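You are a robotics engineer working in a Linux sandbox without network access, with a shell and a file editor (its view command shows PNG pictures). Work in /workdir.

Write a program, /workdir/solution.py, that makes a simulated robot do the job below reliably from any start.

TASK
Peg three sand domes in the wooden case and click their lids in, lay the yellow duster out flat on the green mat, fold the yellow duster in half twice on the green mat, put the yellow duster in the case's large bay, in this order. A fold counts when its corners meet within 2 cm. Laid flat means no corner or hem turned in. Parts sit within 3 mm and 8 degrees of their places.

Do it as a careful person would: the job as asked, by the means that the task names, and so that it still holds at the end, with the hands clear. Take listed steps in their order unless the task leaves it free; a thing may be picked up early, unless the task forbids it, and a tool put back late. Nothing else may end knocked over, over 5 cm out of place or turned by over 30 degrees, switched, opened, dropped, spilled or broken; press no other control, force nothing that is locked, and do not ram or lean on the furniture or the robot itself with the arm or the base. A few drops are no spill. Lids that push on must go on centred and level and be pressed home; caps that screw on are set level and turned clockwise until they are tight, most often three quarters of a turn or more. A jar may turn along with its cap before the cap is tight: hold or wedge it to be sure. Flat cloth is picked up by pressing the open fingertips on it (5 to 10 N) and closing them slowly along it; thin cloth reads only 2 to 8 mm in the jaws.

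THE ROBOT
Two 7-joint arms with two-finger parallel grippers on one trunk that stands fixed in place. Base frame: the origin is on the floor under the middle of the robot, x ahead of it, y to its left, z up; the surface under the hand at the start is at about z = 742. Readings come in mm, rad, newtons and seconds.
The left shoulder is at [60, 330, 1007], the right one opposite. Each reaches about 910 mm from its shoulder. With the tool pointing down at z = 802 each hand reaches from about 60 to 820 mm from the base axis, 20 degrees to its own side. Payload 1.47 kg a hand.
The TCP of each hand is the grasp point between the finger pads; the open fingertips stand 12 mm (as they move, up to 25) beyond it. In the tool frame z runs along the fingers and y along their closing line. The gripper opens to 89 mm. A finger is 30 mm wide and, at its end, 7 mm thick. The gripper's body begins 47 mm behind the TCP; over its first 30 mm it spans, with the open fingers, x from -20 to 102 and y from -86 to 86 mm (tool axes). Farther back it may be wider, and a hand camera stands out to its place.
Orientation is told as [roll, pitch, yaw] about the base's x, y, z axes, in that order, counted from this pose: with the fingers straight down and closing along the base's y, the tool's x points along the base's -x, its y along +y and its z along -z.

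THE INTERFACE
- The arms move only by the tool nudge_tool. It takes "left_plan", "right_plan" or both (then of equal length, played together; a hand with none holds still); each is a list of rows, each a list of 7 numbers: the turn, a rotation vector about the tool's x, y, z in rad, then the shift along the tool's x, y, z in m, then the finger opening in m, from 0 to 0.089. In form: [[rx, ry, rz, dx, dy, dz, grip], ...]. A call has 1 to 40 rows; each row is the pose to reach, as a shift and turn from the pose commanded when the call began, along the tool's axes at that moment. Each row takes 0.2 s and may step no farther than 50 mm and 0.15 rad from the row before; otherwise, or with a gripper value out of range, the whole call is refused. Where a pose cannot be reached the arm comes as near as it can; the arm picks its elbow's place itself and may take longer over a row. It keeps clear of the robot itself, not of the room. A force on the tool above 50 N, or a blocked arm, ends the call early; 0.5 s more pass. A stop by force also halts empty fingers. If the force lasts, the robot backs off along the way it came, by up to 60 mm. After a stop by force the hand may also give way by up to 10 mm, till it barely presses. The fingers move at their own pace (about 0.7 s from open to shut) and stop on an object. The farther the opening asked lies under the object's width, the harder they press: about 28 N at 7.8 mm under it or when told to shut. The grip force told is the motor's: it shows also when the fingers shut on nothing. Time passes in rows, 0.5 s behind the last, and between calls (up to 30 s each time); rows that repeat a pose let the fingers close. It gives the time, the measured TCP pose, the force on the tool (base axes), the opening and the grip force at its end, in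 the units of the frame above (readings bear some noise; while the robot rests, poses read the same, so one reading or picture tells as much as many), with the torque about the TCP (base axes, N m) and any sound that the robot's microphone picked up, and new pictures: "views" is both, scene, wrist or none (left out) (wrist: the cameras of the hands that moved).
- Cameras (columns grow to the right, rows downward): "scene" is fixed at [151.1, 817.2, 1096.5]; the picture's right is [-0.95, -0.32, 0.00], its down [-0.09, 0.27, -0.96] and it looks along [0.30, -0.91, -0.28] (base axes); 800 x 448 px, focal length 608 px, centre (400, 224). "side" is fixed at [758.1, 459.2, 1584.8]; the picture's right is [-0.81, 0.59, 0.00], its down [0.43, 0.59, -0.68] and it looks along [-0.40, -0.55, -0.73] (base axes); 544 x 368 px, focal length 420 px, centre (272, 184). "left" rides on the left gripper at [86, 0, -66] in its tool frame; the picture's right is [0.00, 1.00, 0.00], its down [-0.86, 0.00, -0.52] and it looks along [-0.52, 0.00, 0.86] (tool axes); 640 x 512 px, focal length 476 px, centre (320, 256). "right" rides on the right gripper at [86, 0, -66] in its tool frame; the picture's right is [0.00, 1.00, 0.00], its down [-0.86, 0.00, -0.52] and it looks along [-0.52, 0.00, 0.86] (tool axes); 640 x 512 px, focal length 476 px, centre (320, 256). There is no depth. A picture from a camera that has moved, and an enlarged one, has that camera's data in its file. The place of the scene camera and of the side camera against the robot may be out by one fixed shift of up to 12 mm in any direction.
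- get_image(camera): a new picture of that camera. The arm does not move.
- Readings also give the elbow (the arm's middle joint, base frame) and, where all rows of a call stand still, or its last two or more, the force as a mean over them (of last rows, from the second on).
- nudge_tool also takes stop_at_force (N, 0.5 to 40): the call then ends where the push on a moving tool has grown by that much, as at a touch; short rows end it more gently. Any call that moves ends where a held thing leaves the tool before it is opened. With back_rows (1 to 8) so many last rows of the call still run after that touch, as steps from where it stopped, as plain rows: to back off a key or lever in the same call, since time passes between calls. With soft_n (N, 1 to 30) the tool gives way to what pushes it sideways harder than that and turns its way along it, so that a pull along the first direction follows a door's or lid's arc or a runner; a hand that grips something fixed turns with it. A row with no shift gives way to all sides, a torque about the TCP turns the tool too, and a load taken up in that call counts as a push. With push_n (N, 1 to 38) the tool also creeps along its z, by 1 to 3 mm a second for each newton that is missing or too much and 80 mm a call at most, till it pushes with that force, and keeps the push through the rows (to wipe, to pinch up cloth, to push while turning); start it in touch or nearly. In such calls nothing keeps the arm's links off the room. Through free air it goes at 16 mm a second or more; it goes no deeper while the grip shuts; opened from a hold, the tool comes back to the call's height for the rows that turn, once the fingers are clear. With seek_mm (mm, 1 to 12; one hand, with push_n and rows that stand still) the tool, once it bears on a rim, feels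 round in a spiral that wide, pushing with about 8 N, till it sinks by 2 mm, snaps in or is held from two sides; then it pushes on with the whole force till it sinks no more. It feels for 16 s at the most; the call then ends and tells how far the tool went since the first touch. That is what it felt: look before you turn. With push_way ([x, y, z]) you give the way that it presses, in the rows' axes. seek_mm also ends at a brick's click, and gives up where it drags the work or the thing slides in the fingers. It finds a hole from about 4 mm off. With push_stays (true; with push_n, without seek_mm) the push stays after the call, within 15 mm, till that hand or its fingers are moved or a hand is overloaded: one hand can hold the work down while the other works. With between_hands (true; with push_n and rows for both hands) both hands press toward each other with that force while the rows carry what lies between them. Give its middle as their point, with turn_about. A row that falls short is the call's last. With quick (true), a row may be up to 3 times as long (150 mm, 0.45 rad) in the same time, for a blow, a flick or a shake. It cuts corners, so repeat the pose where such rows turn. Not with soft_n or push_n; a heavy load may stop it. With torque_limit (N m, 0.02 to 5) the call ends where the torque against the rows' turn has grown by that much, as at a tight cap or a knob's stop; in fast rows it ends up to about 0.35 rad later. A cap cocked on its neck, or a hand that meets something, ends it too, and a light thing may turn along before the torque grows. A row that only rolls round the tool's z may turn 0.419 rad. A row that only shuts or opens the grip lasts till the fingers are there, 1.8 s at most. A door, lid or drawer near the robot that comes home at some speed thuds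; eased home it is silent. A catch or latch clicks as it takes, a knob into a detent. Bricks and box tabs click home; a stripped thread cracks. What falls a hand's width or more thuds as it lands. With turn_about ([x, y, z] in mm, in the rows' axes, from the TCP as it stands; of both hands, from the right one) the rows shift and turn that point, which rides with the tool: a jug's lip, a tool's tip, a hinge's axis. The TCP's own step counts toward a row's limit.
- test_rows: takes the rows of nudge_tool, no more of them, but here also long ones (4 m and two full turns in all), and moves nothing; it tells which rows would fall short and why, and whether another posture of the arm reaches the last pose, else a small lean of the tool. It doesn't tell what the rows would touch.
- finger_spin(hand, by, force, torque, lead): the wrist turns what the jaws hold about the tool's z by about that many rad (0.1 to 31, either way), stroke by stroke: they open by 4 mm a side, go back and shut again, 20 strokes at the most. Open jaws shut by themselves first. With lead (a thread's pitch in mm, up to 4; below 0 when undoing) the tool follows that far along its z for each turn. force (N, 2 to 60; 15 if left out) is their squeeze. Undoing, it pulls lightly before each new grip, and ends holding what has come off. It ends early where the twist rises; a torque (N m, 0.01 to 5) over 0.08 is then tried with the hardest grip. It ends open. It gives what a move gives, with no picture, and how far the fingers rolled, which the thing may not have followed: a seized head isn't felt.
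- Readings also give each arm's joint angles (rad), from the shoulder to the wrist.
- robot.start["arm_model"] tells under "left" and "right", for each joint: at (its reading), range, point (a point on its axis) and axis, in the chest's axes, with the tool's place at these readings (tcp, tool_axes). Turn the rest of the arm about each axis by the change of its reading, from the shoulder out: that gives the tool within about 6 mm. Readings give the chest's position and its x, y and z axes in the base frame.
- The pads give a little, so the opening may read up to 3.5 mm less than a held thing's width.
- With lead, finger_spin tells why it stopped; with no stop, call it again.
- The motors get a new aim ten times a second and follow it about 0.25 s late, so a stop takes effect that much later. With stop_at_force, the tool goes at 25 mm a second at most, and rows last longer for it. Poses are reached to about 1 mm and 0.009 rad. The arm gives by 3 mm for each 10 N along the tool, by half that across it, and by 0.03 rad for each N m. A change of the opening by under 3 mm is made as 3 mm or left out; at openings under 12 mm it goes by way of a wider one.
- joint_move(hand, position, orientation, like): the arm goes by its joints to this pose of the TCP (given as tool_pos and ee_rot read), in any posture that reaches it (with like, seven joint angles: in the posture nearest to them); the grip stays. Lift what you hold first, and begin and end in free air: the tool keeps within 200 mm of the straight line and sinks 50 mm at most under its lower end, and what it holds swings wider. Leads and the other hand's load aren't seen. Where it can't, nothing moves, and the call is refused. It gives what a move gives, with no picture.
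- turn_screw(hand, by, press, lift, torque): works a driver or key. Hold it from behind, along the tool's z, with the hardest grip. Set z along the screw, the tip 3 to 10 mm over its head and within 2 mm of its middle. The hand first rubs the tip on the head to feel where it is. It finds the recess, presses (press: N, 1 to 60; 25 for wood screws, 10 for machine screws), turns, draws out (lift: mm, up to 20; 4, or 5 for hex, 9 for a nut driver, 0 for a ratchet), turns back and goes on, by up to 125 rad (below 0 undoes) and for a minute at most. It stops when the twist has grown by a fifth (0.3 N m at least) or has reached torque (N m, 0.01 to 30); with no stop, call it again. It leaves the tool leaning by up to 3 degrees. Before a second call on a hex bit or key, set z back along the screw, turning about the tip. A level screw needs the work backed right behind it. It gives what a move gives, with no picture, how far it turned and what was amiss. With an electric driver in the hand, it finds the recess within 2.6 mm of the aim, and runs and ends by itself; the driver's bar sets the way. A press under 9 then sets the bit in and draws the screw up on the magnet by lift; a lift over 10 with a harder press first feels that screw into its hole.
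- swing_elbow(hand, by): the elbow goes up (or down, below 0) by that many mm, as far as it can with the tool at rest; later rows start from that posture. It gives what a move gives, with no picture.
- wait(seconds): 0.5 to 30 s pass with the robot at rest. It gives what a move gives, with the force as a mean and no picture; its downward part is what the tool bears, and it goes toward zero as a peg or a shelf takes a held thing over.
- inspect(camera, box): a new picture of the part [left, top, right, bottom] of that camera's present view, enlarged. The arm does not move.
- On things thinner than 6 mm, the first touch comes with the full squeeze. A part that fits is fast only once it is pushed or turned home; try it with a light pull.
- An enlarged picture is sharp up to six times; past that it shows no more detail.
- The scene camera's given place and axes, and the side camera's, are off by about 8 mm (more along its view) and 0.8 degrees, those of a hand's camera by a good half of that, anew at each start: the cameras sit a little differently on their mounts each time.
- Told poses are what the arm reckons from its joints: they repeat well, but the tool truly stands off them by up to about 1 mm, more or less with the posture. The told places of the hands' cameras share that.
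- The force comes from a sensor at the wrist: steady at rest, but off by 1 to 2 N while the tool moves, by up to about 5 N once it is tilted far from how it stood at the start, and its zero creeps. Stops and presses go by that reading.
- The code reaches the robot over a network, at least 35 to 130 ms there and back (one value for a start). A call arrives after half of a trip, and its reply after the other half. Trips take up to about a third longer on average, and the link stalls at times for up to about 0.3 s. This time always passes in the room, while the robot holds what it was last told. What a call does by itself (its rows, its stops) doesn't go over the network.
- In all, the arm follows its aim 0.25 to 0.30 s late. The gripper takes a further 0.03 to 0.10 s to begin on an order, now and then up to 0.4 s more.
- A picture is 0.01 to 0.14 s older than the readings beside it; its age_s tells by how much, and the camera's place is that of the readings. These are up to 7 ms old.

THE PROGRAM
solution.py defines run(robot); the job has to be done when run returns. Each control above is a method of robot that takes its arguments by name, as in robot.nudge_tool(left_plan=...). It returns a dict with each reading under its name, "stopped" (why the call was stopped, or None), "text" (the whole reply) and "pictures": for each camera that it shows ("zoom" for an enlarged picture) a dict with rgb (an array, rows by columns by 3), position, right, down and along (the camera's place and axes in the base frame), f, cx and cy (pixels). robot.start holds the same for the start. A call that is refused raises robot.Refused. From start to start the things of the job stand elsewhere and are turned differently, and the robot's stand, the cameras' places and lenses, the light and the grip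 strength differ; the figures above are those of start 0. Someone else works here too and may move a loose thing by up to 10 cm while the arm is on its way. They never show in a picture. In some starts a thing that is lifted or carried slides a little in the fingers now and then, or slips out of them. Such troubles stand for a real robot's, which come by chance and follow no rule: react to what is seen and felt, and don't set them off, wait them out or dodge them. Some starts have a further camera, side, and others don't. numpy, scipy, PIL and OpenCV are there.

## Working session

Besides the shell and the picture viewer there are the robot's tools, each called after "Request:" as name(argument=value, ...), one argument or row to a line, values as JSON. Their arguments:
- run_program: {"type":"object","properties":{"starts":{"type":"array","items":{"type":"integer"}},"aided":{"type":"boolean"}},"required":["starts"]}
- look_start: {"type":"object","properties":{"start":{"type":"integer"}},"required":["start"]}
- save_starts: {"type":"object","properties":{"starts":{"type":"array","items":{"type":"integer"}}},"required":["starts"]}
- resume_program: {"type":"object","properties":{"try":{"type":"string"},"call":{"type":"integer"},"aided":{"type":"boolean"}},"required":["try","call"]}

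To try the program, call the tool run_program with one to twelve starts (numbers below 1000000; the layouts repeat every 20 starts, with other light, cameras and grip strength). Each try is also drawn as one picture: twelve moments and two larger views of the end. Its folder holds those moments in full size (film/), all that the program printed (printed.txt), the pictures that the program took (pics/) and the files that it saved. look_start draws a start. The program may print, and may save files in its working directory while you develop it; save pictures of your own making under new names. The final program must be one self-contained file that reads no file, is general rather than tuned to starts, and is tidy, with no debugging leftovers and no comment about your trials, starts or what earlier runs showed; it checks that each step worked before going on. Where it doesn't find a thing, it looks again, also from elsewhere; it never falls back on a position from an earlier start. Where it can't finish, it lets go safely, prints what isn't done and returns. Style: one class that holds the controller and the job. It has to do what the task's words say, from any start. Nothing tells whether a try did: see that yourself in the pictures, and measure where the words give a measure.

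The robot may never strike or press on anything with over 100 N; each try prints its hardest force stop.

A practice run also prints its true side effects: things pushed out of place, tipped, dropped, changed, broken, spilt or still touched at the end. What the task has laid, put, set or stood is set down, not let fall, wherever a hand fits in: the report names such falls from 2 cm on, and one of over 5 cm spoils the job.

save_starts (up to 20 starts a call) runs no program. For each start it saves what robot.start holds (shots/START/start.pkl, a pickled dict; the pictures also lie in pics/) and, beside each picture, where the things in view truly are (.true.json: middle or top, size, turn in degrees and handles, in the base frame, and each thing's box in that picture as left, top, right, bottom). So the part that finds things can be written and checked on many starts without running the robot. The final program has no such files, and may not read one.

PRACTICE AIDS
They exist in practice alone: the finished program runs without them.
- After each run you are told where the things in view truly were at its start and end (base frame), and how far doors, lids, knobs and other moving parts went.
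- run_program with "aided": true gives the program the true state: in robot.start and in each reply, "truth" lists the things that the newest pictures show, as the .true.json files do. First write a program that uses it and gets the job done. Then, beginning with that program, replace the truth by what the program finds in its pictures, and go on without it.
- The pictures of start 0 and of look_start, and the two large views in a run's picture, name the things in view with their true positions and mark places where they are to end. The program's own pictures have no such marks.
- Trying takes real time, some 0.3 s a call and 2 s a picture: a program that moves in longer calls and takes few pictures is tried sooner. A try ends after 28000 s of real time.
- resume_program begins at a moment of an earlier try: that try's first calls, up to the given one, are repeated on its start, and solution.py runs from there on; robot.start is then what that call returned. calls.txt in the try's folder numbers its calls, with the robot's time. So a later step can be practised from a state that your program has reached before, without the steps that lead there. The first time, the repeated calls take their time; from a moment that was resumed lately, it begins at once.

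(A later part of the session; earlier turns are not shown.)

Request:
run_program(
  starts=[0,1,3,6,11,14,16,17],
  aided=true,
)

```text
start 0: the program ran to its end; ended at 94 s after 46 calls; force stops 0; side effects: none; picture: runs/006_start0/film.png
truly, at the start (base frame, mm): collared sand dome middle [306.0, 269.0, 768.0], turned -93.0 degrees; collared sand dome middle [374.0, 266.0, 768.0], turned -93.0 degrees; collared sand dome middle [450.0, 255.0, 768.0], turned -39.0 degrees; cast lid middle [303.0, 211.0, 756.0], turned -93.0 degrees; cast lid middle [246.0, 292.0, 748.0], turned -35.0 degrees; cast lid middle [448.0, 198.0, 756.0], turned -23.0 degrees; yellow duster middle [467.0, -279.0, 761.0], its own corners [[425.0, -302.0, 743.0], [341.0, -322.0, 744.0], [506.0, -220.0, 775.0], [587.0, -269.0, 743.0]], 21% lying open; green mat top [591.0, 10.0, 742.0], turned -90.0 degrees; case's large bay top [427.0, 50.0, 748.0], turned -90.0 degrees; wooden case middle [390.0, 50.0, 754.0], turned -90.0 degrees; dome board middle [372.0, 242.0, 746.0], turned -93.0 degrees
truly, at the end (base frame, mm): collared sand dome middle [293.0, 279.0, 768.0], turned -87.0 degrees; collared sand dome middle [361.0, 283.0, 768.0], turned -89.0 degrees; collared sand dome middle [437.0, 280.0, 768.0], turned -31.0 degrees; cast lid middle [294.0, 222.0, 756.0], turned -86.0 degrees; cast lid middle [246.0, 292.0, 748.0], turned -35.0 degrees; cast lid middle [442.0, 222.0, 756.0], turned -17.0 degrees; yellow duster middle [397.0, -246.0, 755.0], its own corners [[442.0, -267.0, 768.0], [445.0, -93.0, 743.0], [416.0, -340.0, 743.0], [373.0, -389.0, 743.0]], 35% lying open; green mat top [591.0, 10.0, 742.0], turned -90.0 degrees; case's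 large bay top [570.0, 22.0, 748.0], turned -98.0 degrees; dome board middle [359.0, 262.0, 746.0], turned -86.0 degrees; wooden case middle [533.0, 27.0, 754.0], turned -98.0 degrees
82)]
pair [ 673. -554.] [ 356. -609.] -63.65642858074712
unreachable
  corners [[587.0, -560.0, 763.0], [682.0, -557.0, 744.0], [397.0, -543.0, 743.0], [379.0, -521.0, 743.0]] 0.4 775.0
round 3 heap area 45556 rect [349. 189.] 21 fill 0.691 [([674.0, -553.0], 79), ([601.0, -425.0], 92), ([299.0, -546.0], 93), ([354.0, -610.0], 83), ([353.0, -636.0], 66), ([411.0, -636.0], 91), ([430.0, -636.0], 89), ([448.0, -636.0], 88), ([468.0, -635.0], 113), ([503.0, -636.0], 90), ([510.0, -622.0], 121), ([512.0, -636.0], 79), ([551.0, -636.0], 72), ([553.0, -623.0], 133), ([553.0, -617.0], 86), ([551.0, -610.0], 94)]
short right 2.4 0.006 ["right joints allow a turn about the tool's z of: [3.491, -4.363]"]
press t 72.0 right [647.5, -539.0, 773.0] [-3.77  0.49 -0.36] F [-1.1, -0.2, 2.1] w 30.0 ff 0.4 j [ 0.   0.7 -0.4  2.  -0.8 -0.1  1.2] ["right joints allow a turn about the tool's z of: [3.665, -4.712]"]
shut t 80.0 right [650.4, -541.1, 772.3] [-3.77  0.49 -0.35] F [-1.8, -0.5, 6.3] w 2.3 ff 2.6 j [-0.   0.7 -0.4  2.  -0.8 -0.1  1.1] ["right joints allow a turn about the tool's z of: [3.665, -4.712]"]
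short right 3.8 0.004 ["right joints allow a turn about the tool's z of: [3.665, -4.538]"]
lifted t 80.9 right [649.6, -540.8, 798.6] [-3.77  0.48 -0.35] F [-0.7, -0.2, 0.9] w 2.3 ff 3.1 j [-0.1  0.6 -0.3  2.  -0.8 -0.   1.1] ["right joints allow a turn about the tool's z of: [3.665, -4.538]"]
short right 2.0 0.006 ["right joints allow a turn about the tool's z of: [2.793, -3.316]"]
hang t 84.3 right [430.5, -498.1, 1214.6] [-3.77  0.09 -0.13] F [-0.4, -0.2, 0.6] w 2.3 ff 2.7 j [-0.3 -0.2 -0.   1.6 -0.1  1.6  0.3] ["right joints allow a turn about the tool's z of: [2.793, -3.316]"]
  corners [[438.0, -506.0, 982.0], [454.0, -495.0, 1178.0], [458.0, -497.0, 906.0], [386.0, -468.0, 815.0]] 0.14 1204.0
laid t 88.6 right [430.8, -109.4, 790.9] [-3.77  0.    0.  ] F [-0.1, 0.2, 0.2] w 2.3 ff 3.0 j [-0.   0.2  0.5  2.4 -0.2  0.6  1.3] ["right joints allow a turn about the tool's z of: [1.745, -4.887]"]
  corners [[442.0, -267.0, 768.0], [445.0, -93.0, 743.0], [416.0, -340.0, 743.0], [373.0, -389.0, 743.0]] 0.35 786.0
round 4 single area 75050 rect [538. 325.] 77 fill 0.43 [([690.0, 74.0], 23), ([680.0, 73.0], 76), ([514.0, 72.0], 94), ([511.0, 71.0], 87), ([477.0, 73.0], 101), ([467.0, 65.0], 11), ([452.0, 43.0], 71), ([382.0, 72.0], 6), ([363.0, -58.0], 104), ([316.0, -392.0], 94), ([440.0, -375.0], 120), ([438.0, -88.0], 88), ([670.0, -97.0], 108)]
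real 265.0365540981293

start 1: the program ran to its end; ended at 72 s after 40 calls; force stops 1, the hardest at 50 N; side effects: none; picture: runs/006_start1/film.png
truly, at the start (base frame, mm): collared sand dome middle [277.0, 323.0, 765.0], turned 115.0 degrees; collared sand dome middle [351.0, 274.0, 768.0], turned -93.0 degrees; collared sand dome middle [413.0, 213.0, 768.0], turned 176.0 degrees; cast lid middle [313.0, 218.0, 756.0], turned 22.0 degrees; cast lid middle [354.0, 230.0, 756.0], turned -62.0 degrees; cast lid middle [468.0, 299.0, 748.0], turned 117.0 degrees; yellow duster middle [547.0, -329.0, 764.0], its own corners [[528.0, -359.0, 743.0], [423.0, -359.0, 753.0], [534.0, -307.0, 789.0], [677.0, -332.0, 743.0]], 23% lying open; green mat top [591.0, 10.0, 742.0], turned -90.0 degrees; case's large bay top [427.0, 50.0, 748.0], turned -90.0 degrees; wooden case middle [390.0, 50.0, 754.0], turned -90.0 degrees; dome board middle [350.0, 250.0, 746.0], turned -93.0 degrees
truly, at the end (base frame, mm): collared sand dome middle [273.0, 327.0, 765.0], turned 111.0 degrees; collared sand dome middle [347.0, 280.0, 768.0], turned -90.0 degrees; collared sand dome middle [412.0, 222.0, 768.0], turned 179.0 degrees; cast lid middle [311.0, 223.0, 756.0], turned 25.0 degrees; cast lid middle [352.0, 237.0, 756.0], turned -59.0 degrees; cast lid middle [468.0, 299.0, 748.0], turned 117.0 degrees; yellow duster middle [608.0, -296.0, 760.0], its own corners [[556.0, -308.0, 743.0], [494.0, -258.0, 751.0], [610.0, -277.0, 779.0], [691.0, -357.0, 743.0]], 24% lying open; green mat top [591.0, 10.0, 742.0], turned -90.0 degrees; case's large bay top [450.0, -131.0, 748.0], turned -60.0 degrees; dome board middle [346.0, 258.0,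 746.0], turned -90.0 degrees; wooden case middle [418.0, -150.0, 754.0], turned -60.0 degrees
"right joints allow a turn about the tool's z of: [4.363, -1.745]", 'stops so far: 1, the hardest at 50 N']
shut t 66.5 left [468.2, 1.7, 789.9] [ 2.01 -0.   -0.  ] F [-2.8, -1.4, 5.5] w 0.0 ff 21.7 j [ 0.4  0.4  0.3  2.  -0.2  0.7 -0.3] ["left joints allow a turn about the tool's z of: [3.316, -4.189]", "right joints allow a turn about the tool's z of: [4.363, -1.745]", 'stops so far: 1, the hardest at 50 N']
shut t 66.5 right [396.1, -207.2, 772.2] [-1.58 -0.   -0.  ] F [-1.1, -1.7, 4.9] w 0.0 ff 21.5 j [ 0.6  0.1 -0.3  2.7  0.   0.4 -1.2] ["left joints allow a turn about the tool's z of: [3.316, -4.189]", "right joints allow a turn about the tool's z of: [4.363, -1.745]", 'stops so far: 1, the hardest at 50 N']
lifted t 67.4 left [468.2, 3.3, 816.3] [2.02 0.   0.  ] F [-0.4, -0.1, -0.4] w 0.0 ff 21.7 j [ 0.4  0.4  0.3  2.  -0.2  0.8 -0.3] ["left joints allow a turn about the tool's z of: [3.316, -4.189]", "right joints allow a turn about the tool's z of: [4.189, -1.745]", 'stops so far: 1, the hardest at 50 N', 'stopped in row 2 (left hand): the held thing left the tool; the commanded pose is now the measured one']
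lifted t 67.4 right [397.0, -207.3, 800.5] [-1.58  0.   -0.  ] F [0.0, -0.2, 0.1] w 0.0 ff 21.8 j [ 0.6 -0.  -0.3  2.6 -0.   0.5 -1.2] ["left joints allow a turn about the tool's z of: [3.316, -4.189]", "right joints allow a turn about the tool's z of: [4.189, -1.745]", 'stops so far: 1, the hardest at 50 N', 'stopped in row 2 (left hand): the held thing left the tool; the commanded pose is now the measured one']
  corners [[556.0, -308.0, 743.0], [494.0, -258.0, 751.0], [610.0, -277.0, 779.0], [691.0, -357.0, 743.0]] 0.24 805.0
round 4 heap area 32360 rect [211. 216.] 29 fill 0.71 [([529.0, -62.0], 93), ([511.0, -57.0], 63), ([495.0, -22.0], 134), ([471.0, 10.0], 53), ([451.0, 6.0], 45), ([439.0, -10.0], 33), ([415.0, -20.0], 21), ([395.0, -29.0], 114), ([373.0, -41.0], 65), ([352.0, -52.0], 75), ([338.0, -64.0], 45), ([312.0, -73.0], 80), ([318.0, -95.0], 7), ([323.0, -120.0], 129), ([359.0, -187.0], 110), ([407.0, -251.0], 88), ([440.0, -239.0], 128), ([450.0, -221.0], 49), ([426.0, -221.0], 98), ([417.0, -232.0], 109), ([412.0, -213.0], 91), ([403.0, -196.0], 14), ([400.0, -191.0], 15), ([397.0, -172.0], 95), ([406.0, -177.0], 123), ([407.0, -196.0], 90), ([421.0, -210.0], 64), ([448.0, -199.0], 69), ([472.0, -220.0], 18), ([497.0, -214.0], 91), ([515.0, -199.0], 116), ([560.0, -181.0], 45), ([560.0, -166.0], 39)]
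real 107.03908967971802

start 3: the program ran to its end; ended at 91 s after 54 calls; force stops 1, the hardest at 50 N; side effects: none; picture: runs/006_start3/film.png
truly, at the start (base frame, mm): collared sand dome middle [300.0, 387.0, 768.0], turned -23.0 degrees; collared sand dome middle [461.0, 329.0, 768.0], turned 34.0 degrees; collared sand dome middle [462.0, 416.0, 765.0], turned -151.0 degrees; cast lid middle [333.0, 292.0, 756.0], turned 151.0 degrees; cast lid middle [381.0, 327.0, 756.0], turned 108.0 degrees; cast lid middle [244.0, 340.0, 748.0], turned 178.0 degrees; yellow duster middle [509.0, -168.0, 767.0], its own corners [[488.0, -177.0, 743.0], [392.0, -188.0, 764.0], [631.0, -206.0, 763.0], [620.0, -197.0, 743.0]], 22% lying open; green mat top [592.0, 110.0, 742.0], turned -90.0 degrees; case's large bay top [427.0, 150.0, 748.0], turned -90.0 degrees; wooden case middle [390.0, 150.0, 754.0], turned -90.0 degrees; dome board middle [376.0, 345.0, 746.0], turned -88.0 degrees
truly, at the end (base frame, mm): collared sand dome middle [296.0, 389.0, 768.0], turned -21.0 degrees; collared sand dome middle [459.0, 338.0, 768.0], turned 36.0 degrees; collared sand dome middle [461.0, 425.0, 765.0], turned -157.0 degrees; cast lid middle [332.0, 296.0, 756.0], turned 154.0 degrees; cast lid middle [378.0, 334.0, 756.0], turned 112.0 degrees; cast lid middle [244.0, 340.0, 748.0], turned 178.0 degrees; yellow duster middle [527.0, -405.0, 755.0], its own corners [[638.0, -370.0, 743.0], [621.0, -360.0, 747.0], [323.0, -449.0, 747.0], [538.0, -396.0, 743.0]], 34% lying open; green mat top [592.0, 110.0, 742.0], turned -90.0 degrees; case's large bay top [397.0, -124.0, 748.0], turned -122.0 degrees; dome board middle [372.0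, 353.0, 746.0], turned -85.0 degrees; wooden case middle [366.0, -104.0, 754.0], turned -122.0 degrees
887]", 'stops so far: 1, the hardest at 50 N']
up t 73.4 left [450.1, -32.4, 1111.3] [1.01 0.   0.  ] F [0.1, -0.1, -4.9] w 6.0 ff 27.3 j [ 0.4  0.2  0.4  1.4 -0.1  1.6 -1.3] ["left joints allow a turn about the tool's z of: [1.745, -4.363]", "right joints allow a turn about the tool's z of: [1.396, -5.585]", 'stops so far: 1, the hardest at 50 N']
up t 73.4 right [447.6, -416.6, 1113.2] [-4.95  0.08 -0.24] F [0.1, 0.1, -0.3] w 2.0 ff 27.6 j [-0.  -0.4 -0.1  2.  -0.3  1.4  1.8] ["left joints allow a turn about the tool's z of: [1.745, -4.363]", "right joints allow a turn about the tool's z of: [1.396, -5.585]", 'stops so far: 1, the hardest at 50 N']
span 417.01620199915595
  corners [[644.0, -360.0, 743.0], [688.0, -433.0, 803.0], [673.0, -447.0, 1089.0], [631.0, -341.0, 812.0]] 0.1 1098.0
short left 4.0 0.012 ["left joints allow a turn about the tool's z of: [2.618, -5.061]", "right joints allow a turn about the tool's z of: [1.047, -5.411]", 'stops so far: 1, the hardest at 50 N']
laid t 82.1 left [331.2, -21.4, 775.5] [ 1.01  0.   -0.01] F [2.2, -1.5, 2.1] w 6.0 ff 27.7 j [ 0.5  0.3  0.4  2.4 -0.2  0.5 -1.1] ["left joints allow a turn about the tool's z of: [2.618, -5.061]", "right joints allow a turn about the tool's z of: [1.047, -5.411]", 'stops so far: 1, the hardest at 50 N']
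laid t 82.1 right [328.7, -429.5, 774.5] [-4.95  0.06 -0.29] F [0.3, -0.1, 1.1] w 2.0 ff 27.9 j [-0.2 -0.2 -0.1  2.9 -0.9  0.4  2.3] ["left joints allow a turn about the tool's z of: [2.618, -5.061]", "right joints allow a turn about the tool's z of: [1.047, -5.411]", 'stops so far: 1, the hardest at 50 N']
short left 2.9 0.014 ["left joints allow a turn about the tool's z of: [2.618, -5.061]", "right joints allow a turn about the tool's z of: [1.047, -5.411]", 'stops so far: 1, the hardest at 50 N']
short right 2.4 0.007 ["left joints allow a turn about the tool's z of: [2.618, -5.061]", "right joints allow a turn about the tool's z of: [1.047, -5.411]", 'stops so far: 1, the hardest at 50 N']
short left 2.8 0.002 ["left joints allow a turn about the tool's z of: [2.618, -4.189]", "right joints allow a turn about the tool's z of: [1.571, -5.585]", 'stops so far: 1, the hardest at 50 N']
  corners [[638.0, -370.0, 743.0], [621.0, -360.0, 747.0], [323.0, -449.0, 747.0], [538.0, -396.0, 743.0]] 0.34 799.0
round 4 double area 36795 rect [186. 338.] 75 fill 0.585 [([622.0, -320.0], 104), ([341.0, -434.0], 86), ([626.0, -509.0], 94), ([685.0, -424.0], 109)]
real 229.9826419353485

start 6: the program ran to its end; ended at 82 s after 44 calls; force stops 0; side effects: none; picture: runs/006_start6/film.png
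truly, at the start (base frame, mm): collared sand dome middle [291.0, 217.0, 765.0], turned -77.0 degrees; collared sand dome middle [404.0, 271.0, 765.0], turned -145.0 degrees; collared sand dome middle [472.0, 227.0, 768.0], turned -88.0 degrees; cast lid middle [310.0, 173.0, 756.0], turned 99.0 degrees; cast lid middle [364.0, 158.0, 756.0], turned 11.0 degrees; cast lid middle [473.0, 169.0, 756.0], turned -38.0 degrees; yellow duster middle [587.0, -358.0, 763.0], its own corners [[587.0, -390.0, 743.0], [489.0, -436.0, 747.0], [576.0, -362.0, 795.0], [721.0, -345.0, 743.0]], 26% lying open; green mat top [642.0, -40.0, 742.0], turned -90.0 degrees; case's large bay top [477.0, 0.0, 748.0], turned -90.0 degrees; dome board middle [404.0, 201.0, 746.0], turned -88.0 degrees; wooden case middle [440.0, 0.0, 754.0], turned -90.0 degrees
truly, at the end (base frame, mm): collared sand dome middle [291.0, 217.0, 765.0], turned -77.0 degrees; collared sand dome middle [404.0, 271.0, 765.0], turned -145.0 degrees; collared sand dome middle [472.0, 227.0, 768.0], turned -88.0 degrees; cast lid middle [310.0, 173.0, 756.0], turned 99.0 degrees; cast lid middle [364.0, 158.0, 756.0], turned 11.0 degrees; cast lid middle [473.0, 169.0, 756.0], turned -38.0 degrees; yellow duster middle [624.0, -325.0, 753.0], its own corners [[587.0, -383.0, 743.0], [483.0, -346.0, 753.0], [678.0, -293.0, 747.0], [767.0, -336.0, 743.0]], 24% lying open; green mat top [642.0, -40.0, 742.0], turned -90.0 degrees; case's large bay top [632.0, -156.0, 750.0], turned -125.0 degrees; dome board middle [404.0, 201.0, 746.0], turned -88.0 degrees
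low a turn about the tool's z of: [3.491, -3.665]", "right joints allow a turn about the tool's z of: [2.618, -4.189]"]
shut t 76.2 left [580.0, 14.7, 773.4] [ 2.54 -0.   -0.01] F [0.3, 0.7, 6.1] w 6.0 ff 28.0 j [ 0.4  0.7  0.1  1.6 -0.1  0.8  0. ] ["left joints allow a turn about the tool's z of: [3.491, -3.665]", "right joints allow a turn about the tool's z of: [2.793, -4.189]"]
shut t 76.2 right [717.0, -360.5, 768.2] [-3.84 -0.    0.  ] F [0.6, -0.1, 5.6] w 0.0 ff 22.6 j [-0.1  0.9  0.1  1.3 -0.1  0.9  0.7] ["left joints allow a turn about the tool's z of: [3.491, -3.665]", "right joints allow a turn about the tool's z of: [2.793, -4.189]"]
short left 4.3 0.023 ["left joints allow a turn about the tool's z of: [3.491, -3.665]", "right joints allow a turn about the tool's z of: [2.618, -4.189]"]
short right 5.0 0.006 ["left joints allow a turn about the tool's z of: [3.491, -3.665]", "right joints allow a turn about the tool's z of: [2.618, -4.189]"]
lifted t 77.4 left [578.5, 14.9, 799.4] [ 2.55 -0.    0.02] F [-0.2, 0.0, -4.6] w 6.4 ff 28.3 j [ 0.4  0.7  0.1  1.6 -0.1  0.9  0. ] ["left joints allow a turn about the tool's z of: [3.491, -3.665]", "right joints allow a turn about the tool's z of: [2.618, -4.189]"]
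lifted t 77.4 right [715.4, -360.9, 793.5] [-3.84 -0.01 -0.  ] F [0.0, 0.1, 0.0] w 0.0 ff 23.2 j [-0.1  0.8  0.1  1.3 -0.1  1.   0.7] ["left joints allow a turn about the tool's z of: [3.491, -3.665]", "right joints allow a turn about the tool's z of: [2.618, -4.189]"]
short left 6.7 0.025 ["left joints allow a turn about the tool's z of: [3.84, -4.887]", "right joints allow a turn about the tool's z of: [4.014, -4.014]"]
short right 2.0 0.005 ["left joints allow a turn about the tool's z of: [3.84, -4.887]", "right joints allow a turn about the tool's z of: [4.014, -4.014]"]
  corners [[587.0, -383.0, 743.0], [483.0, -346.0, 753.0], [678.0, -293.0, 747.0], [767.0, -336.0, 743.0]] 0.24 792.0
round 4 heap area 54032 rect [372. 315.] 90 fill 0.461 [([711.0, -79.0], 91), ([699.0, -71.0], 85), ([618.0, -12.0], 71), ([611.0, -10.0], 20), ([569.0, -59.0], 129), ([552.0, -96.0], 72), ([552.0, -118.0], 32), ([556.0, -151.0], 67), ([547.0, -161.0], 69), ([558.0, -220.0], 95), ([565.0, -231.0], 114), ([594.0, -249.0], 128), ([542.0, -222.0], 4), ([527.0, -211.0], 1), ([409.0, -138.0], 9), ([486.0, -370.0], 105), ([582.0, -382.0], 67), ([604.0, -352.0], 118), ([691.0, -378.0], 123), ([722.0, -371.0], 103), ([723.0, -287.0], 108)]
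real 177.7674858570099

start 11: the program ran to its end; ended at 110 s after 49 calls; force stops 1, the hardest at 50 N; side effects: none; picture: runs/006_start11/film.png
truly, at the start (base frame, mm): collared sand dome middle [433.0, 450.0, 765.0], turned 34.0 degrees; collared sand dome middle [548.0, 441.0, 768.0], turned -93.0 degrees; collared sand dome middle [615.0, 465.0, 768.0], turned 93.0 degrees; cast lid middle [524.0, 385.0, 756.0], turned 25.0 degrees; cast lid middle [542.0, 339.0, 748.0], turned -48.0 degrees; cast lid middle [438.0, 399.0, 749.0], turned 108.0 degrees; yellow duster middle [601.0, -155.0, 763.0], its own corners [[566.0, -184.0, 743.0], [510.0, -121.0, 755.0], [673.0, -129.0, 764.0], [690.0, -229.0, 743.0]], 21% lying open; green mat top [741.0, 160.0, 742.0], turned -90.0 degrees; case's large bay top [577.0, 200.0, 748.0], turned -90.0 degrees; dome board middle [546.0, 417.0, 746.0], turned -93.0 degrees; wooden case middle [540.0, 200.0, 754.0], turned -90.0 degrees
truly, at the end (base frame, mm): collared sand dome middle [433.0, 450.0, 765.0], turned 34.0 degrees; collared sand dome middle [548.0, 441.0, 768.0], turned -93.0 degrees; collared sand dome middle [615.0, 465.0, 768.0], turned 93.0 degrees; cast lid middle [524.0, 385.0, 756.0], turned 25.0 degrees; cast lid middle [542.0, 339.0, 748.0], turned -48.0 degrees; cast lid middle [438.0, 399.0, 749.0], turned 108.0 degrees; yellow duster middle [441.0, -106.0, 761.0], its own corners [[378.0, -208.0, 743.0], [435.0, -241.0, 747.0], [428.0, 60.0, 749.0], [439.0, -108.0, 747.0]], 31% lying open; green mat top [741.0, 160.0, 742.0], turned -90.0 degrees; case's large bay top [550.0, 43.0, 748.0], turned -92.0 degrees; dome board middle [546.0, 417.0, 746.0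], turned -93.0 degrees
-0.1  0.   0.5  2.6 -0.   0.5  0.4] ["left joints allow a turn about the tool's z of: [3.491, -2.618]", "right joints allow a turn about the tool's z of: [2.793, -4.887]", 'stops so far: 1, the hardest at 50 N']
press t 91.5 right [474.6, -214.9, 771.3] [-3.92 -0.   -0.  ] F [-0.2, 0.1, 1.1] w 25.5 ff 0.0 j [ 0.3  0.2 -0.   2.4  0.   0.5  1. ] ["left joints allow a turn about the tool's z of: [3.491, -2.618]", "right joints allow a turn about the tool's z of: [2.793, -4.887]", 'stops so far: 1, the hardest at 50 N']
shut t 103.3 left [392.3, 183.0, 766.2] [ 3.1 -0.   0. ] F [-2.1, 0.4, 6.6] w 0.0 ff 21.7 j [-0.1  0.1  0.5  2.6 -0.1  0.4  0.5] ["left joints allow a turn about the tool's z of: [4.189, -2.618]", "right joints allow a turn about the tool's z of: [2.793, -4.887]", 'stops so far: 1, the hardest at 50 N']
shut t 103.3 right [475.9, -215.0, 770.0] [-3.92 -0.    0.  ] F [0.3, 0.1, 6.0] w 4.5 ff 4.1 j [ 0.3  0.2 -0.   2.4  0.   0.5  1. ] ["left joints allow a turn about the tool's z of: [4.189, -2.618]", "right joints allow a turn about the tool's z of: [2.793, -4.887]", 'stops so far: 1, the hardest at 50 N']
short left 2.4 0.002 ["left joints allow a turn about the tool's z of: [3.316, -2.618]", "right joints allow a turn about the tool's z of: [2.094, -4.189]", 'stops so far: 1, the hardest at 50 N']
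short right 3.0 0.009 ["left joints allow a turn about the tool's z of: [3.316, -2.618]", "right joints allow a turn about the tool's z of: [2.094, -4.189]", 'stops so far: 1, the hardest at 50 N']
lifted t 104.9 left [391.5, 182.9, 793.9] [ 3.1 -0.   0. ] F [0.0, 0.0, 0.3] w 0.0 ff 21.7 j [-0.1 -0.   0.5  2.6  0.   0.5  0.4] ["left joints allow a turn about the tool's z of: [3.316, -2.618]", "right joints allow a turn about the tool's z of: [2.094, -4.189]", 'stops so far: 1, the hardest at 50 N']
lifted t 104.9 right [475.0, -215.2, 797.1] [-3.92 -0.01 -0.  ] F [-0.1, 0.4, 0.2] w 2.4 ff 27.9 j [ 0.3  0.2 -0.   2.4  0.   0.6  1. ] ["left joints allow a turn about the tool's z of: [3.316, -2.618]", "right joints allow a turn about the tool's z of: [2.094, -4.189]", 'stops so far: 1, the hardest at 50 N']
  corners [[378.0, -208.0, 743.0], [435.0, -241.0, 747.0], [428.0, 60.0, 749.0], [439.0, -108.0, 747.0]] 0.31 782.0
round 4 heap area 82198 rect [416. 317.] 88 fill 0.623 [([680.0, 173.0], 95), ([375.0, 182.0], 6), ([362.0, 119.0], 12), ([356.0, -47.0], 115), ([376.0, -216.0], 96), ([493.0, -232.0], 83), ([670.0, -62.0], 97)]
real 301.49199867248535

start 14: the program ran to its end; ended at 89 s after 46 calls; force stops 0; side effects: pressed on wallx- with the arm or base; picture: runs/006_start14/film.png
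truly, at the start (base frame, mm): collared sand dome middle [322.0, 415.0, 768.0], turned 32.0 degrees; collared sand dome middle [407.0, 455.0, 768.0], turned -103.0 degrees; collared sand dome middle [477.0, 461.0, 768.0], turned -165.0 degrees; cast lid middle [353.0, 362.0, 756.0], turned -76.0 degrees; cast lid middle [437.0, 394.0, 756.0], turned -95.0 degrees; cast lid middle [384.0, 370.0, 756.0], turned 140.0 degrees; yellow duster middle [510.0, -151.0, 764.0], its own corners [[468.0, -159.0, 743.0], [391.0, -103.0, 759.0], [561.0, -107.0, 791.0], [617.0, -221.0, 743.0]], 20% lying open; green mat top [642.0, 160.0, 742.0], turned -90.0 degrees; case's large bay top [477.0, 200.0, 748.0], turned -90.0 degrees; folded red t-shirt middle [390.0, 913.0, 771.0], turned 1.0 degrees; dome board middle [411.0, 412.0, 746.0], turned -76.0 degrees; folded red t-shirt middle [397.0, 922.0, 750.0], turned -1.0 degrees; wooden case middle [440.0, 200.0, 754.0], turned -90.0 degrees
truly, at the end (base frame, mm): collared sand dome middle [322.0, 415.0, 768.0], turned 32.0 degrees; collared sand dome middle [407.0, 455.0, 768.0], turned -103.0 degrees; collared sand dome middle [477.0, 461.0, 768.0], turned -165.0 degrees; cast lid middle [353.0, 362.0, 756.0], turned -76.0 degrees; cast lid middle [437.0, 394.0, 756.0], turned -95.0 degrees; cast lid middle [384.0, 370.0, 756.0], turned 140.0 degrees; yellow duster middle [389.0, -109.0, 756.0], its own corners [[390.0, -210.0, 743.0], [265.0, -275.0, 754.0], [450.0, -80.0, 743.0], [452.0, 24.0, 750.0]], 34% lying open; green mat top [642.0, 160.0, 742.0], turned -90.0 degrees; case's large bay top [477.0, 200.0, 748.0], turned -90.0 degrees; dome board middle [411.0, 412.0, 746.0], turned -76.0 degrees; wooden case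 middle [440.0, 200.0, 754.0], turned -90.0 degrees
0, 743.0], [265.0, -275.0, 754.0], [450.0, -80.0, 743.0], [452.0, 24.0, 750.0]] 0.34 783.0
round 3 single area 36152 rect [385. 157.] 65 fill 0.597 [([438.0, 63.0], 77), ([261.0, -279.0], 59), ([469.0, -162.0], 135)]
press t 83.2 left [413.3, 323.1, 983.1] [ 2.53 -0.    0.  ] F [0.4, -0.1, 0.4] w 26.4 ff 0.2 j [-0.1 -0.4  0.1  2.4  0.   1.2 -0.6] ["left joints allow a turn about the tool's z of: [2.618, -4.712]", "right joints allow a turn about the tool's z of: [3.491, -4.363]", 'hardest press of base, trunk or arm so far: 180 N', 'stops so far: 7']
press t 83.2 right [370.6, -167.1, 1068.7] [-2.92  0.35 -0.05] F [-0.3, -0.3, 0.0] w 25.6 ff 0.1 j [ 0.3 -0.7  0.2  2.4 -0.1  1.1  0.3] ["left joints allow a turn about the tool's z of: [2.618, -4.712]", "right joints allow a turn about the tool's z of: [3.491, -4.363]", 'hardest press of base, trunk or arm so far: 180 N', 'stops so far: 7']
shut t 85.5 left [413.2, 323.0, 967.8] [ 2.53 -0.    0.  ] F [0.2, -0.3, 0.2] w 0.0 ff 22.0 j [-0.1 -0.4  0.1  2.4  0.   1.1 -0.6] ["left joints allow a turn about the tool's z of: [2.618, -4.712]", "right joints allow a turn about the tool's z of: [3.491, -4.189]", 'hardest press of base, trunk or arm so far: 180 N', 'stops so far: 7']
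shut t 85.5 right [376.0, -167.8, 1052.7] [-2.92  0.35 -0.05] F [0.0, 0.1, 0.2] w 0.0 ff 22.9 j [ 0.3 -0.7  0.2  2.5 -0.1  1.1  0.3] ["left joints allow a turn about the tool's z of: [2.618, -4.712]", "right joints allow a turn about the tool's z of: [3.491, -4.189]", 'hardest press of base, trunk or arm so far: 180 N', 'stops so far: 7']
lifted t 86.5 left [412.8, 323.0, 997.8] [ 2.53 -0.    0.  ] F [0.1, 0.1, 0.4] w 0.0 ff 21.1 j [-0.1 -0.4  0.1  2.4  0.   1.2 -0.6] ["left joints allow a turn about the tool's z of: [2.618, -4.712]", "right joints allow a turn about the tool's z of: [3.84, -4.363]", 'hardest press of base, trunk or arm so far: 180 N', 'stops so far: 7']
lifted t 86.5 right [375.9, -168.0, 1083.1] [-2.92  0.35 -0.05] F [0.0, 0.0, 0.1] w 0.0 ff 22.4 j [ 0.3 -0.7  0.2  2.4 -0.1  1.1  0.3] ["left joints allow a turn about the tool's z of: [2.618, -4.712]", "right joints allow a turn about the tool's z of: [3.84, -4.363]", 'hardest press of base, trunk or arm so far: 180 N', 'stops so far: 7']
  corners [[390.0, -210.0, 743.0], [265.0, -275.0, 754.0], [450.0, -80.0, 743.0], [452.0, 24.0, 750.0]] 0.34 783.0
round 4 heap area 36213 rect [386. 157.] 64 fill 0.599 [([440.0, 63.0], 77), ([260.0, -277.0], 60)]
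real 219.1590006351471

start 16: the program ran to its end; ended at 110 s after 50 calls; force stops 0; side effects: none; picture: runs/006_start16/film.png
truly, at the start (base frame, mm): collared sand dome middle [353.0, 412.0, 765.0], turned -12.0 degrees; collared sand dome middle [494.0, 421.0, 765.0], turned 83.0 degrees; collared sand dome middle [574.0, 385.0, 765.0], turned 27.0 degrees; cast lid middle [347.0, 313.0, 748.0], turned -37.0 degrees; cast lid middle [462.0, 278.0, 748.0], turned -108.0 degrees; cast lid middle [554.0, 304.0, 756.0], turned 1.0 degrees; yellow duster middle [577.0, -243.0, 763.0], its own corners [[565.0, -259.0, 743.0], [457.0, -271.0, 753.0], [519.0, -285.0, 777.0], [701.0, -265.0, 744.0]], 30% lying open; green mat top [691.0, 110.0, 742.0], turned -90.0 degrees; case's large bay top [527.0, 150.0, 748.0], turned -90.0 degrees; dome board middle [459.0, 356.0, 746.0], turned -94.0 degrees; wooden case middle [490.0, 150.0, 754.0], turned -90.0 degrees
truly, at the end (base frame, mm): collared sand dome middle [353.0, 412.0, 765.0], turned -12.0 degrees; collared sand dome middle [494.0, 421.0, 765.0], turned 83.0 degrees; collared sand dome middle [574.0, 385.0, 765.0], turned 27.0 degrees; cast lid middle [347.0, 313.0, 748.0], turned -37.0 degrees; cast lid middle [462.0, 278.0, 748.0], turned -108.0 degrees; cast lid middle [554.0, 304.0, 756.0], turned 1.0 degrees; yellow duster middle [401.0, -138.0, 754.0], its own corners [[440.0, -338.0, 749.0], [413.0, -193.0, 743.0], [439.0, -25.0, 743.0], [301.0, -196.0, 753.0]], 36% lying open; green mat top [691.0, 110.0, 742.0], turned -90.0 degrees; case's large bay top [539.0, 146.0, 748.0], turned -88.0 degrees; dome board middle [459.0, 356.0, 746.0], turned -94.0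 degrees; wooden case middle [502.0, 145.0, 754.0], turned -88.0 degrees
 2.1 0.006 ["left joints allow a turn about the tool's z of: [3.84, -4.887]", "right joints allow a turn about the tool's z of: [3.491, -4.189]", 'stops so far: 4']
  corners [[372.0, -343.0, 743.0], [394.0, -367.0, 746.0], [653.0, -439.0, 746.0], [364.0, -401.0, 772.0]] 0.3 790.0
round 2 double area 28968 rect [155. 317.] 76 fill 0.588 [([373.0, -338.0], 95), ([317.0, -455.0], 107), ([651.0, -424.0], 49)]
pair [ 317. -455.] [ 651. -424.] -168.8813747320507
unreachable
  corners [[372.0, -343.0, 743.0], [394.0, -367.0, 746.0], [653.0, -439.0, 746.0], [364.0, -401.0, 772.0]] 0.3 790.0
round 3 heap area 28973 rect [156. 318.] 76 fill 0.585 [([374.0, -338.0], 93), ([318.0, -456.0], 107), ([649.0, -427.0], 50)]
short right 2.4 0.006 ["right joints allow a turn about the tool's z of: [3.491, -4.363]", 'stops so far: 4']
press t 87.3 right [628.3, -416.3, 773.0] [-3.62  0.36 -0.18] F [0.0, 0.1, 0.7] w 30.0 ff 0.0 j [ 0.2  0.5 -0.3  2.2 -0.   0.1  0.4] ["right joints allow a turn about the tool's z of: [3.491, -4.363]", 'stops so far: 4']
shut t 95.0 right [631.3, -417.2, 771.7] [-3.62  0.36 -0.19] F [-1.2, -0.8, 5.7] w 4.4 ff 2.9 j [ 0.2  0.5 -0.3  2.2 -0.   0.1  0.5] ["right joints allow a turn about the tool's z of: [3.491, -4.363]", 'stops so far: 4']
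short right 3.5 0.002 ["right joints allow a turn about the tool's z of: [3.491, -4.189]", 'stops so far: 4']
lifted t 96.5 right [630.2, -416.9, 798.4] [-3.62  0.36 -0.19] F [-0.2, -0.1, 0.4] w 2.8 ff 24.7 j [ 0.2  0.5 -0.3  2.2 -0.   0.2  0.5] ["right joints allow a turn about the tool's z of: [3.491, -4.189]", 'stops so far: 4']
hang t 99.8 right [429.9, -400.3, 1215.1] [-3.62  0.06 -0.14] F [0.1, -0.2, -0.2] w 2.8 ff 24.9 j [ 0.3 -0.3 -0.3  1.6 -0.2  1.7  0.4] ["right joints allow a turn about the tool's z of: [2.618, -4.363]", 'stops so far: 4']
  corners [[455.0, -411.0, 811.0], [444.0, -366.0, 930.0], [448.0, -407.0, 1171.0], [401.0, -407.0, 977.0]] 0.11 1211.0
laid t 104.1 right [430.7, -9.6, 789.8] [-3.62  0.    0.  ] F [0.0, 0.3, 0.4] w 2.8 ff 25.0 j [ 0.6  0.3  0.1  2.2 -0.1  0.6  1.2] ["right joints allow a turn about the tool's z of: [2.618, -4.887]", 'stops so far: 4']
  corners [[440.0, -338.0, 749.0], [413.0, -193.0, 743.0], [439.0, -25.0, 743.0], [301.0, -196.0, 753.0]] 0.36 786.0
round 4 single area 34468 rect [164. 357.] 1 fill 0.59 [([458.0, -167.0], 60), ([439.0, -22.0], 35), ([407.0, 25.0], 100), ([301.0, -191.0], 115), ([439.0, -331.0], 93), ([465.0, -299.0], 133)]
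real 305.91158962249756

start 17: the program ran to its end; ended at 96 s after 50 calls; force stops 0; side effects: none; picture: runs/006_start17/film.png
truly, at the start (base frame, mm): collared sand dome middle [401.0, 206.0, 768.0], turned -103.0 degrees; collared sand dome middle [411.0, 279.0, 768.0], turned -171.0 degrees; collared sand dome middle [523.0, 274.0, 768.0], turned -90.0 degrees; cast lid middle [342.0, 291.0, 748.0], turned 9.0 degrees; cast lid middle [463.0, 187.0, 749.0], turned 22.0 degrees; cast lid middle [578.0, 212.0, 748.0], turned 147.0 degrees; yellow duster middle [635.0, -268.0, 762.0], its own corners [[630.0, -280.0, 743.0], [534.0, -302.0, 754.0], [596.0, -286.0, 786.0], [774.0, -266.0, 743.0]], 26% lying open; green mat top [691.0, 10.0, 742.0], turned -90.0 degrees; case's large bay top [527.0, 50.0, 748.0], turned -90.0 degrees; wooden case middle [490.0, 50.0, 754.0], turned -90.0 degrees; dome board middle [455.0, 250.0, 746.0], turned -90.0 degrees
truly, at the end (base frame, mm): collared sand dome middle [401.0, 206.0, 768.0], turned -103.0 degrees; collared sand dome middle [411.0, 279.0, 768.0], turned -171.0 degrees; collared sand dome middle [523.0, 274.0, 768.0], turned -90.0 degrees; cast lid middle [342.0, 291.0, 748.0], turned 9.0 degrees; cast lid middle [463.0, 187.0, 749.0], turned 22.0 degrees; cast lid middle [578.0, 212.0, 748.0], turned 147.0 degrees; yellow duster middle [471.0, -290.0, 754.0], its own corners [[432.0, -68.0, 751.0], [445.0, -245.0, 743.0], [530.0, -498.0, 743.0], [429.0, -278.0, 754.0]], 36% lying open; green mat top [691.0, 10.0, 742.0], turned -90.0 degrees; case's large bay top [527.0, 50.0, 748.0], turned -90.0 degrees; dome board middle [455.0, 250.0, 746.0], turned -90.0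 degrees; wooden case middle [490.0, 50.0, 754.0], turned -90.0 degrees
5  0.   -0.  ] F [-0.2, -0.3, -0.5] w 1.6 ff 19.8 j [ 0.8  1.1  0.4  1.  -0.4  1.2 -1.2] ["left joints allow a turn about the tool's z of: [1.92, -4.712]", "right joints allow a turn about the tool's z of: [4.014, -2.618]"]
lifted t 67.3 right [612.6, -435.7, 794.6] [-2.4  0.  -0. ] F [0.0, -0.1, 0.1] w 0.0 ff 16.6 j [ 0.2  0.6 -0.4  1.8  0.3  0.8 -1.1] ["left joints allow a turn about the tool's z of: [1.92, -4.712]", "right joints allow a turn about the tool's z of: [4.014, -2.618]"]
short left 2.5 0.006 ["left joints allow a turn about the tool's z of: [3.84, -4.887]", "right joints allow a turn about the tool's z of: [3.84, -4.014]"]
  corners [[416.0, -236.0, 743.0], [562.0, -88.0, 746.0], [567.0, -276.0, 743.0], [617.0, -448.0, 754.0]] 0.61 779.0
round 3 heap area 65293 rect [272. 327.] 41 fill 0.736 [([661.0, -113.0], 127), ([568.0, -97.0], 116), ([419.0, -246.0], 66), ([614.0, -461.0], 117)]
press t 75.8 right [435.5, -239.7, 768.6] [-2.73  0.    0.01] F [-1.0, -0.2, 6.7] w 30.0 ff 0.0 j [ 0.4  0.1 -0.2  2.6  0.1  0.4 -0.2] ["right joints allow a turn about the tool's z of: [4.014, -2.967]"]
shut t 82.6 right [436.2, -239.3, 768.3] [-2.73  0.    0.01] F [-1.3, -0.6, 6.2] w 3.2 ff 2.0 j [ 0.4  0.1 -0.2  2.6  0.1  0.4 -0.2] ["right joints allow a turn about the tool's z of: [4.014, -2.967]"]
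short right 3.8 0.004 ["right joints allow a turn about the tool's z of: [3.142, -2.793]"]
lifted t 83.6 right [434.6, -239.5, 794.9] [-2.73 -0.    0.01] F [-0.1, 0.2, 0.1] w 2.7 ff 2.3 j [ 0.4  0.1 -0.2  2.6  0.   0.5 -0.2] ["right joints allow a turn about the tool's z of: [3.142, -2.793]"]
hang t 87.2 right [430.2, -499.2, 1216.8] [-2.73  0.09 -0.12] F [0.0, 0.1, -0.3] w 2.4 ff 20.3 j [ 0.2 -0.3 -0.4  1.6 -0.2  1.7 -0.7] ["right joints allow a turn about the tool's z of: [3.84, -3.142]"]
  corners [[419.0, -508.0, 1191.0], [488.0, -381.0, 929.0], [509.0, -503.0, 776.0], [437.0, -405.0, 923.0]] 0.11 1203.0
laid t 91.5 right [430.5, -109.4, 789.6] [-2.73  0.    0.  ] F [0.3, -0.1, -0.2] w 2.4 ff 20.3 j [ 0.5  0.2  0.   2.4 -0.   0.6  0.1] ["right joints allow a turn about the tool's z of: [3.665, -3.316]"]
  corners [[432.0, -68.0, 751.0], [445.0, -245.0, 743.0], [530.0, -498.0, 743.0], [429.0, -278.0, 754.0]] 0.36 785.0
round 4 single area 38160 rect [441. 307.] 90 fill 0.282 [([344.0, -70.0], 20), ([424.0, -159.0], 134), ([409.0, -414.0], 125), ([532.0, -503.0], 98), ([569.0, -453.0], 124), ([526.0, -246.0], 118), ([648.0, -65.0], 17)]
real 292.56764006614685
```

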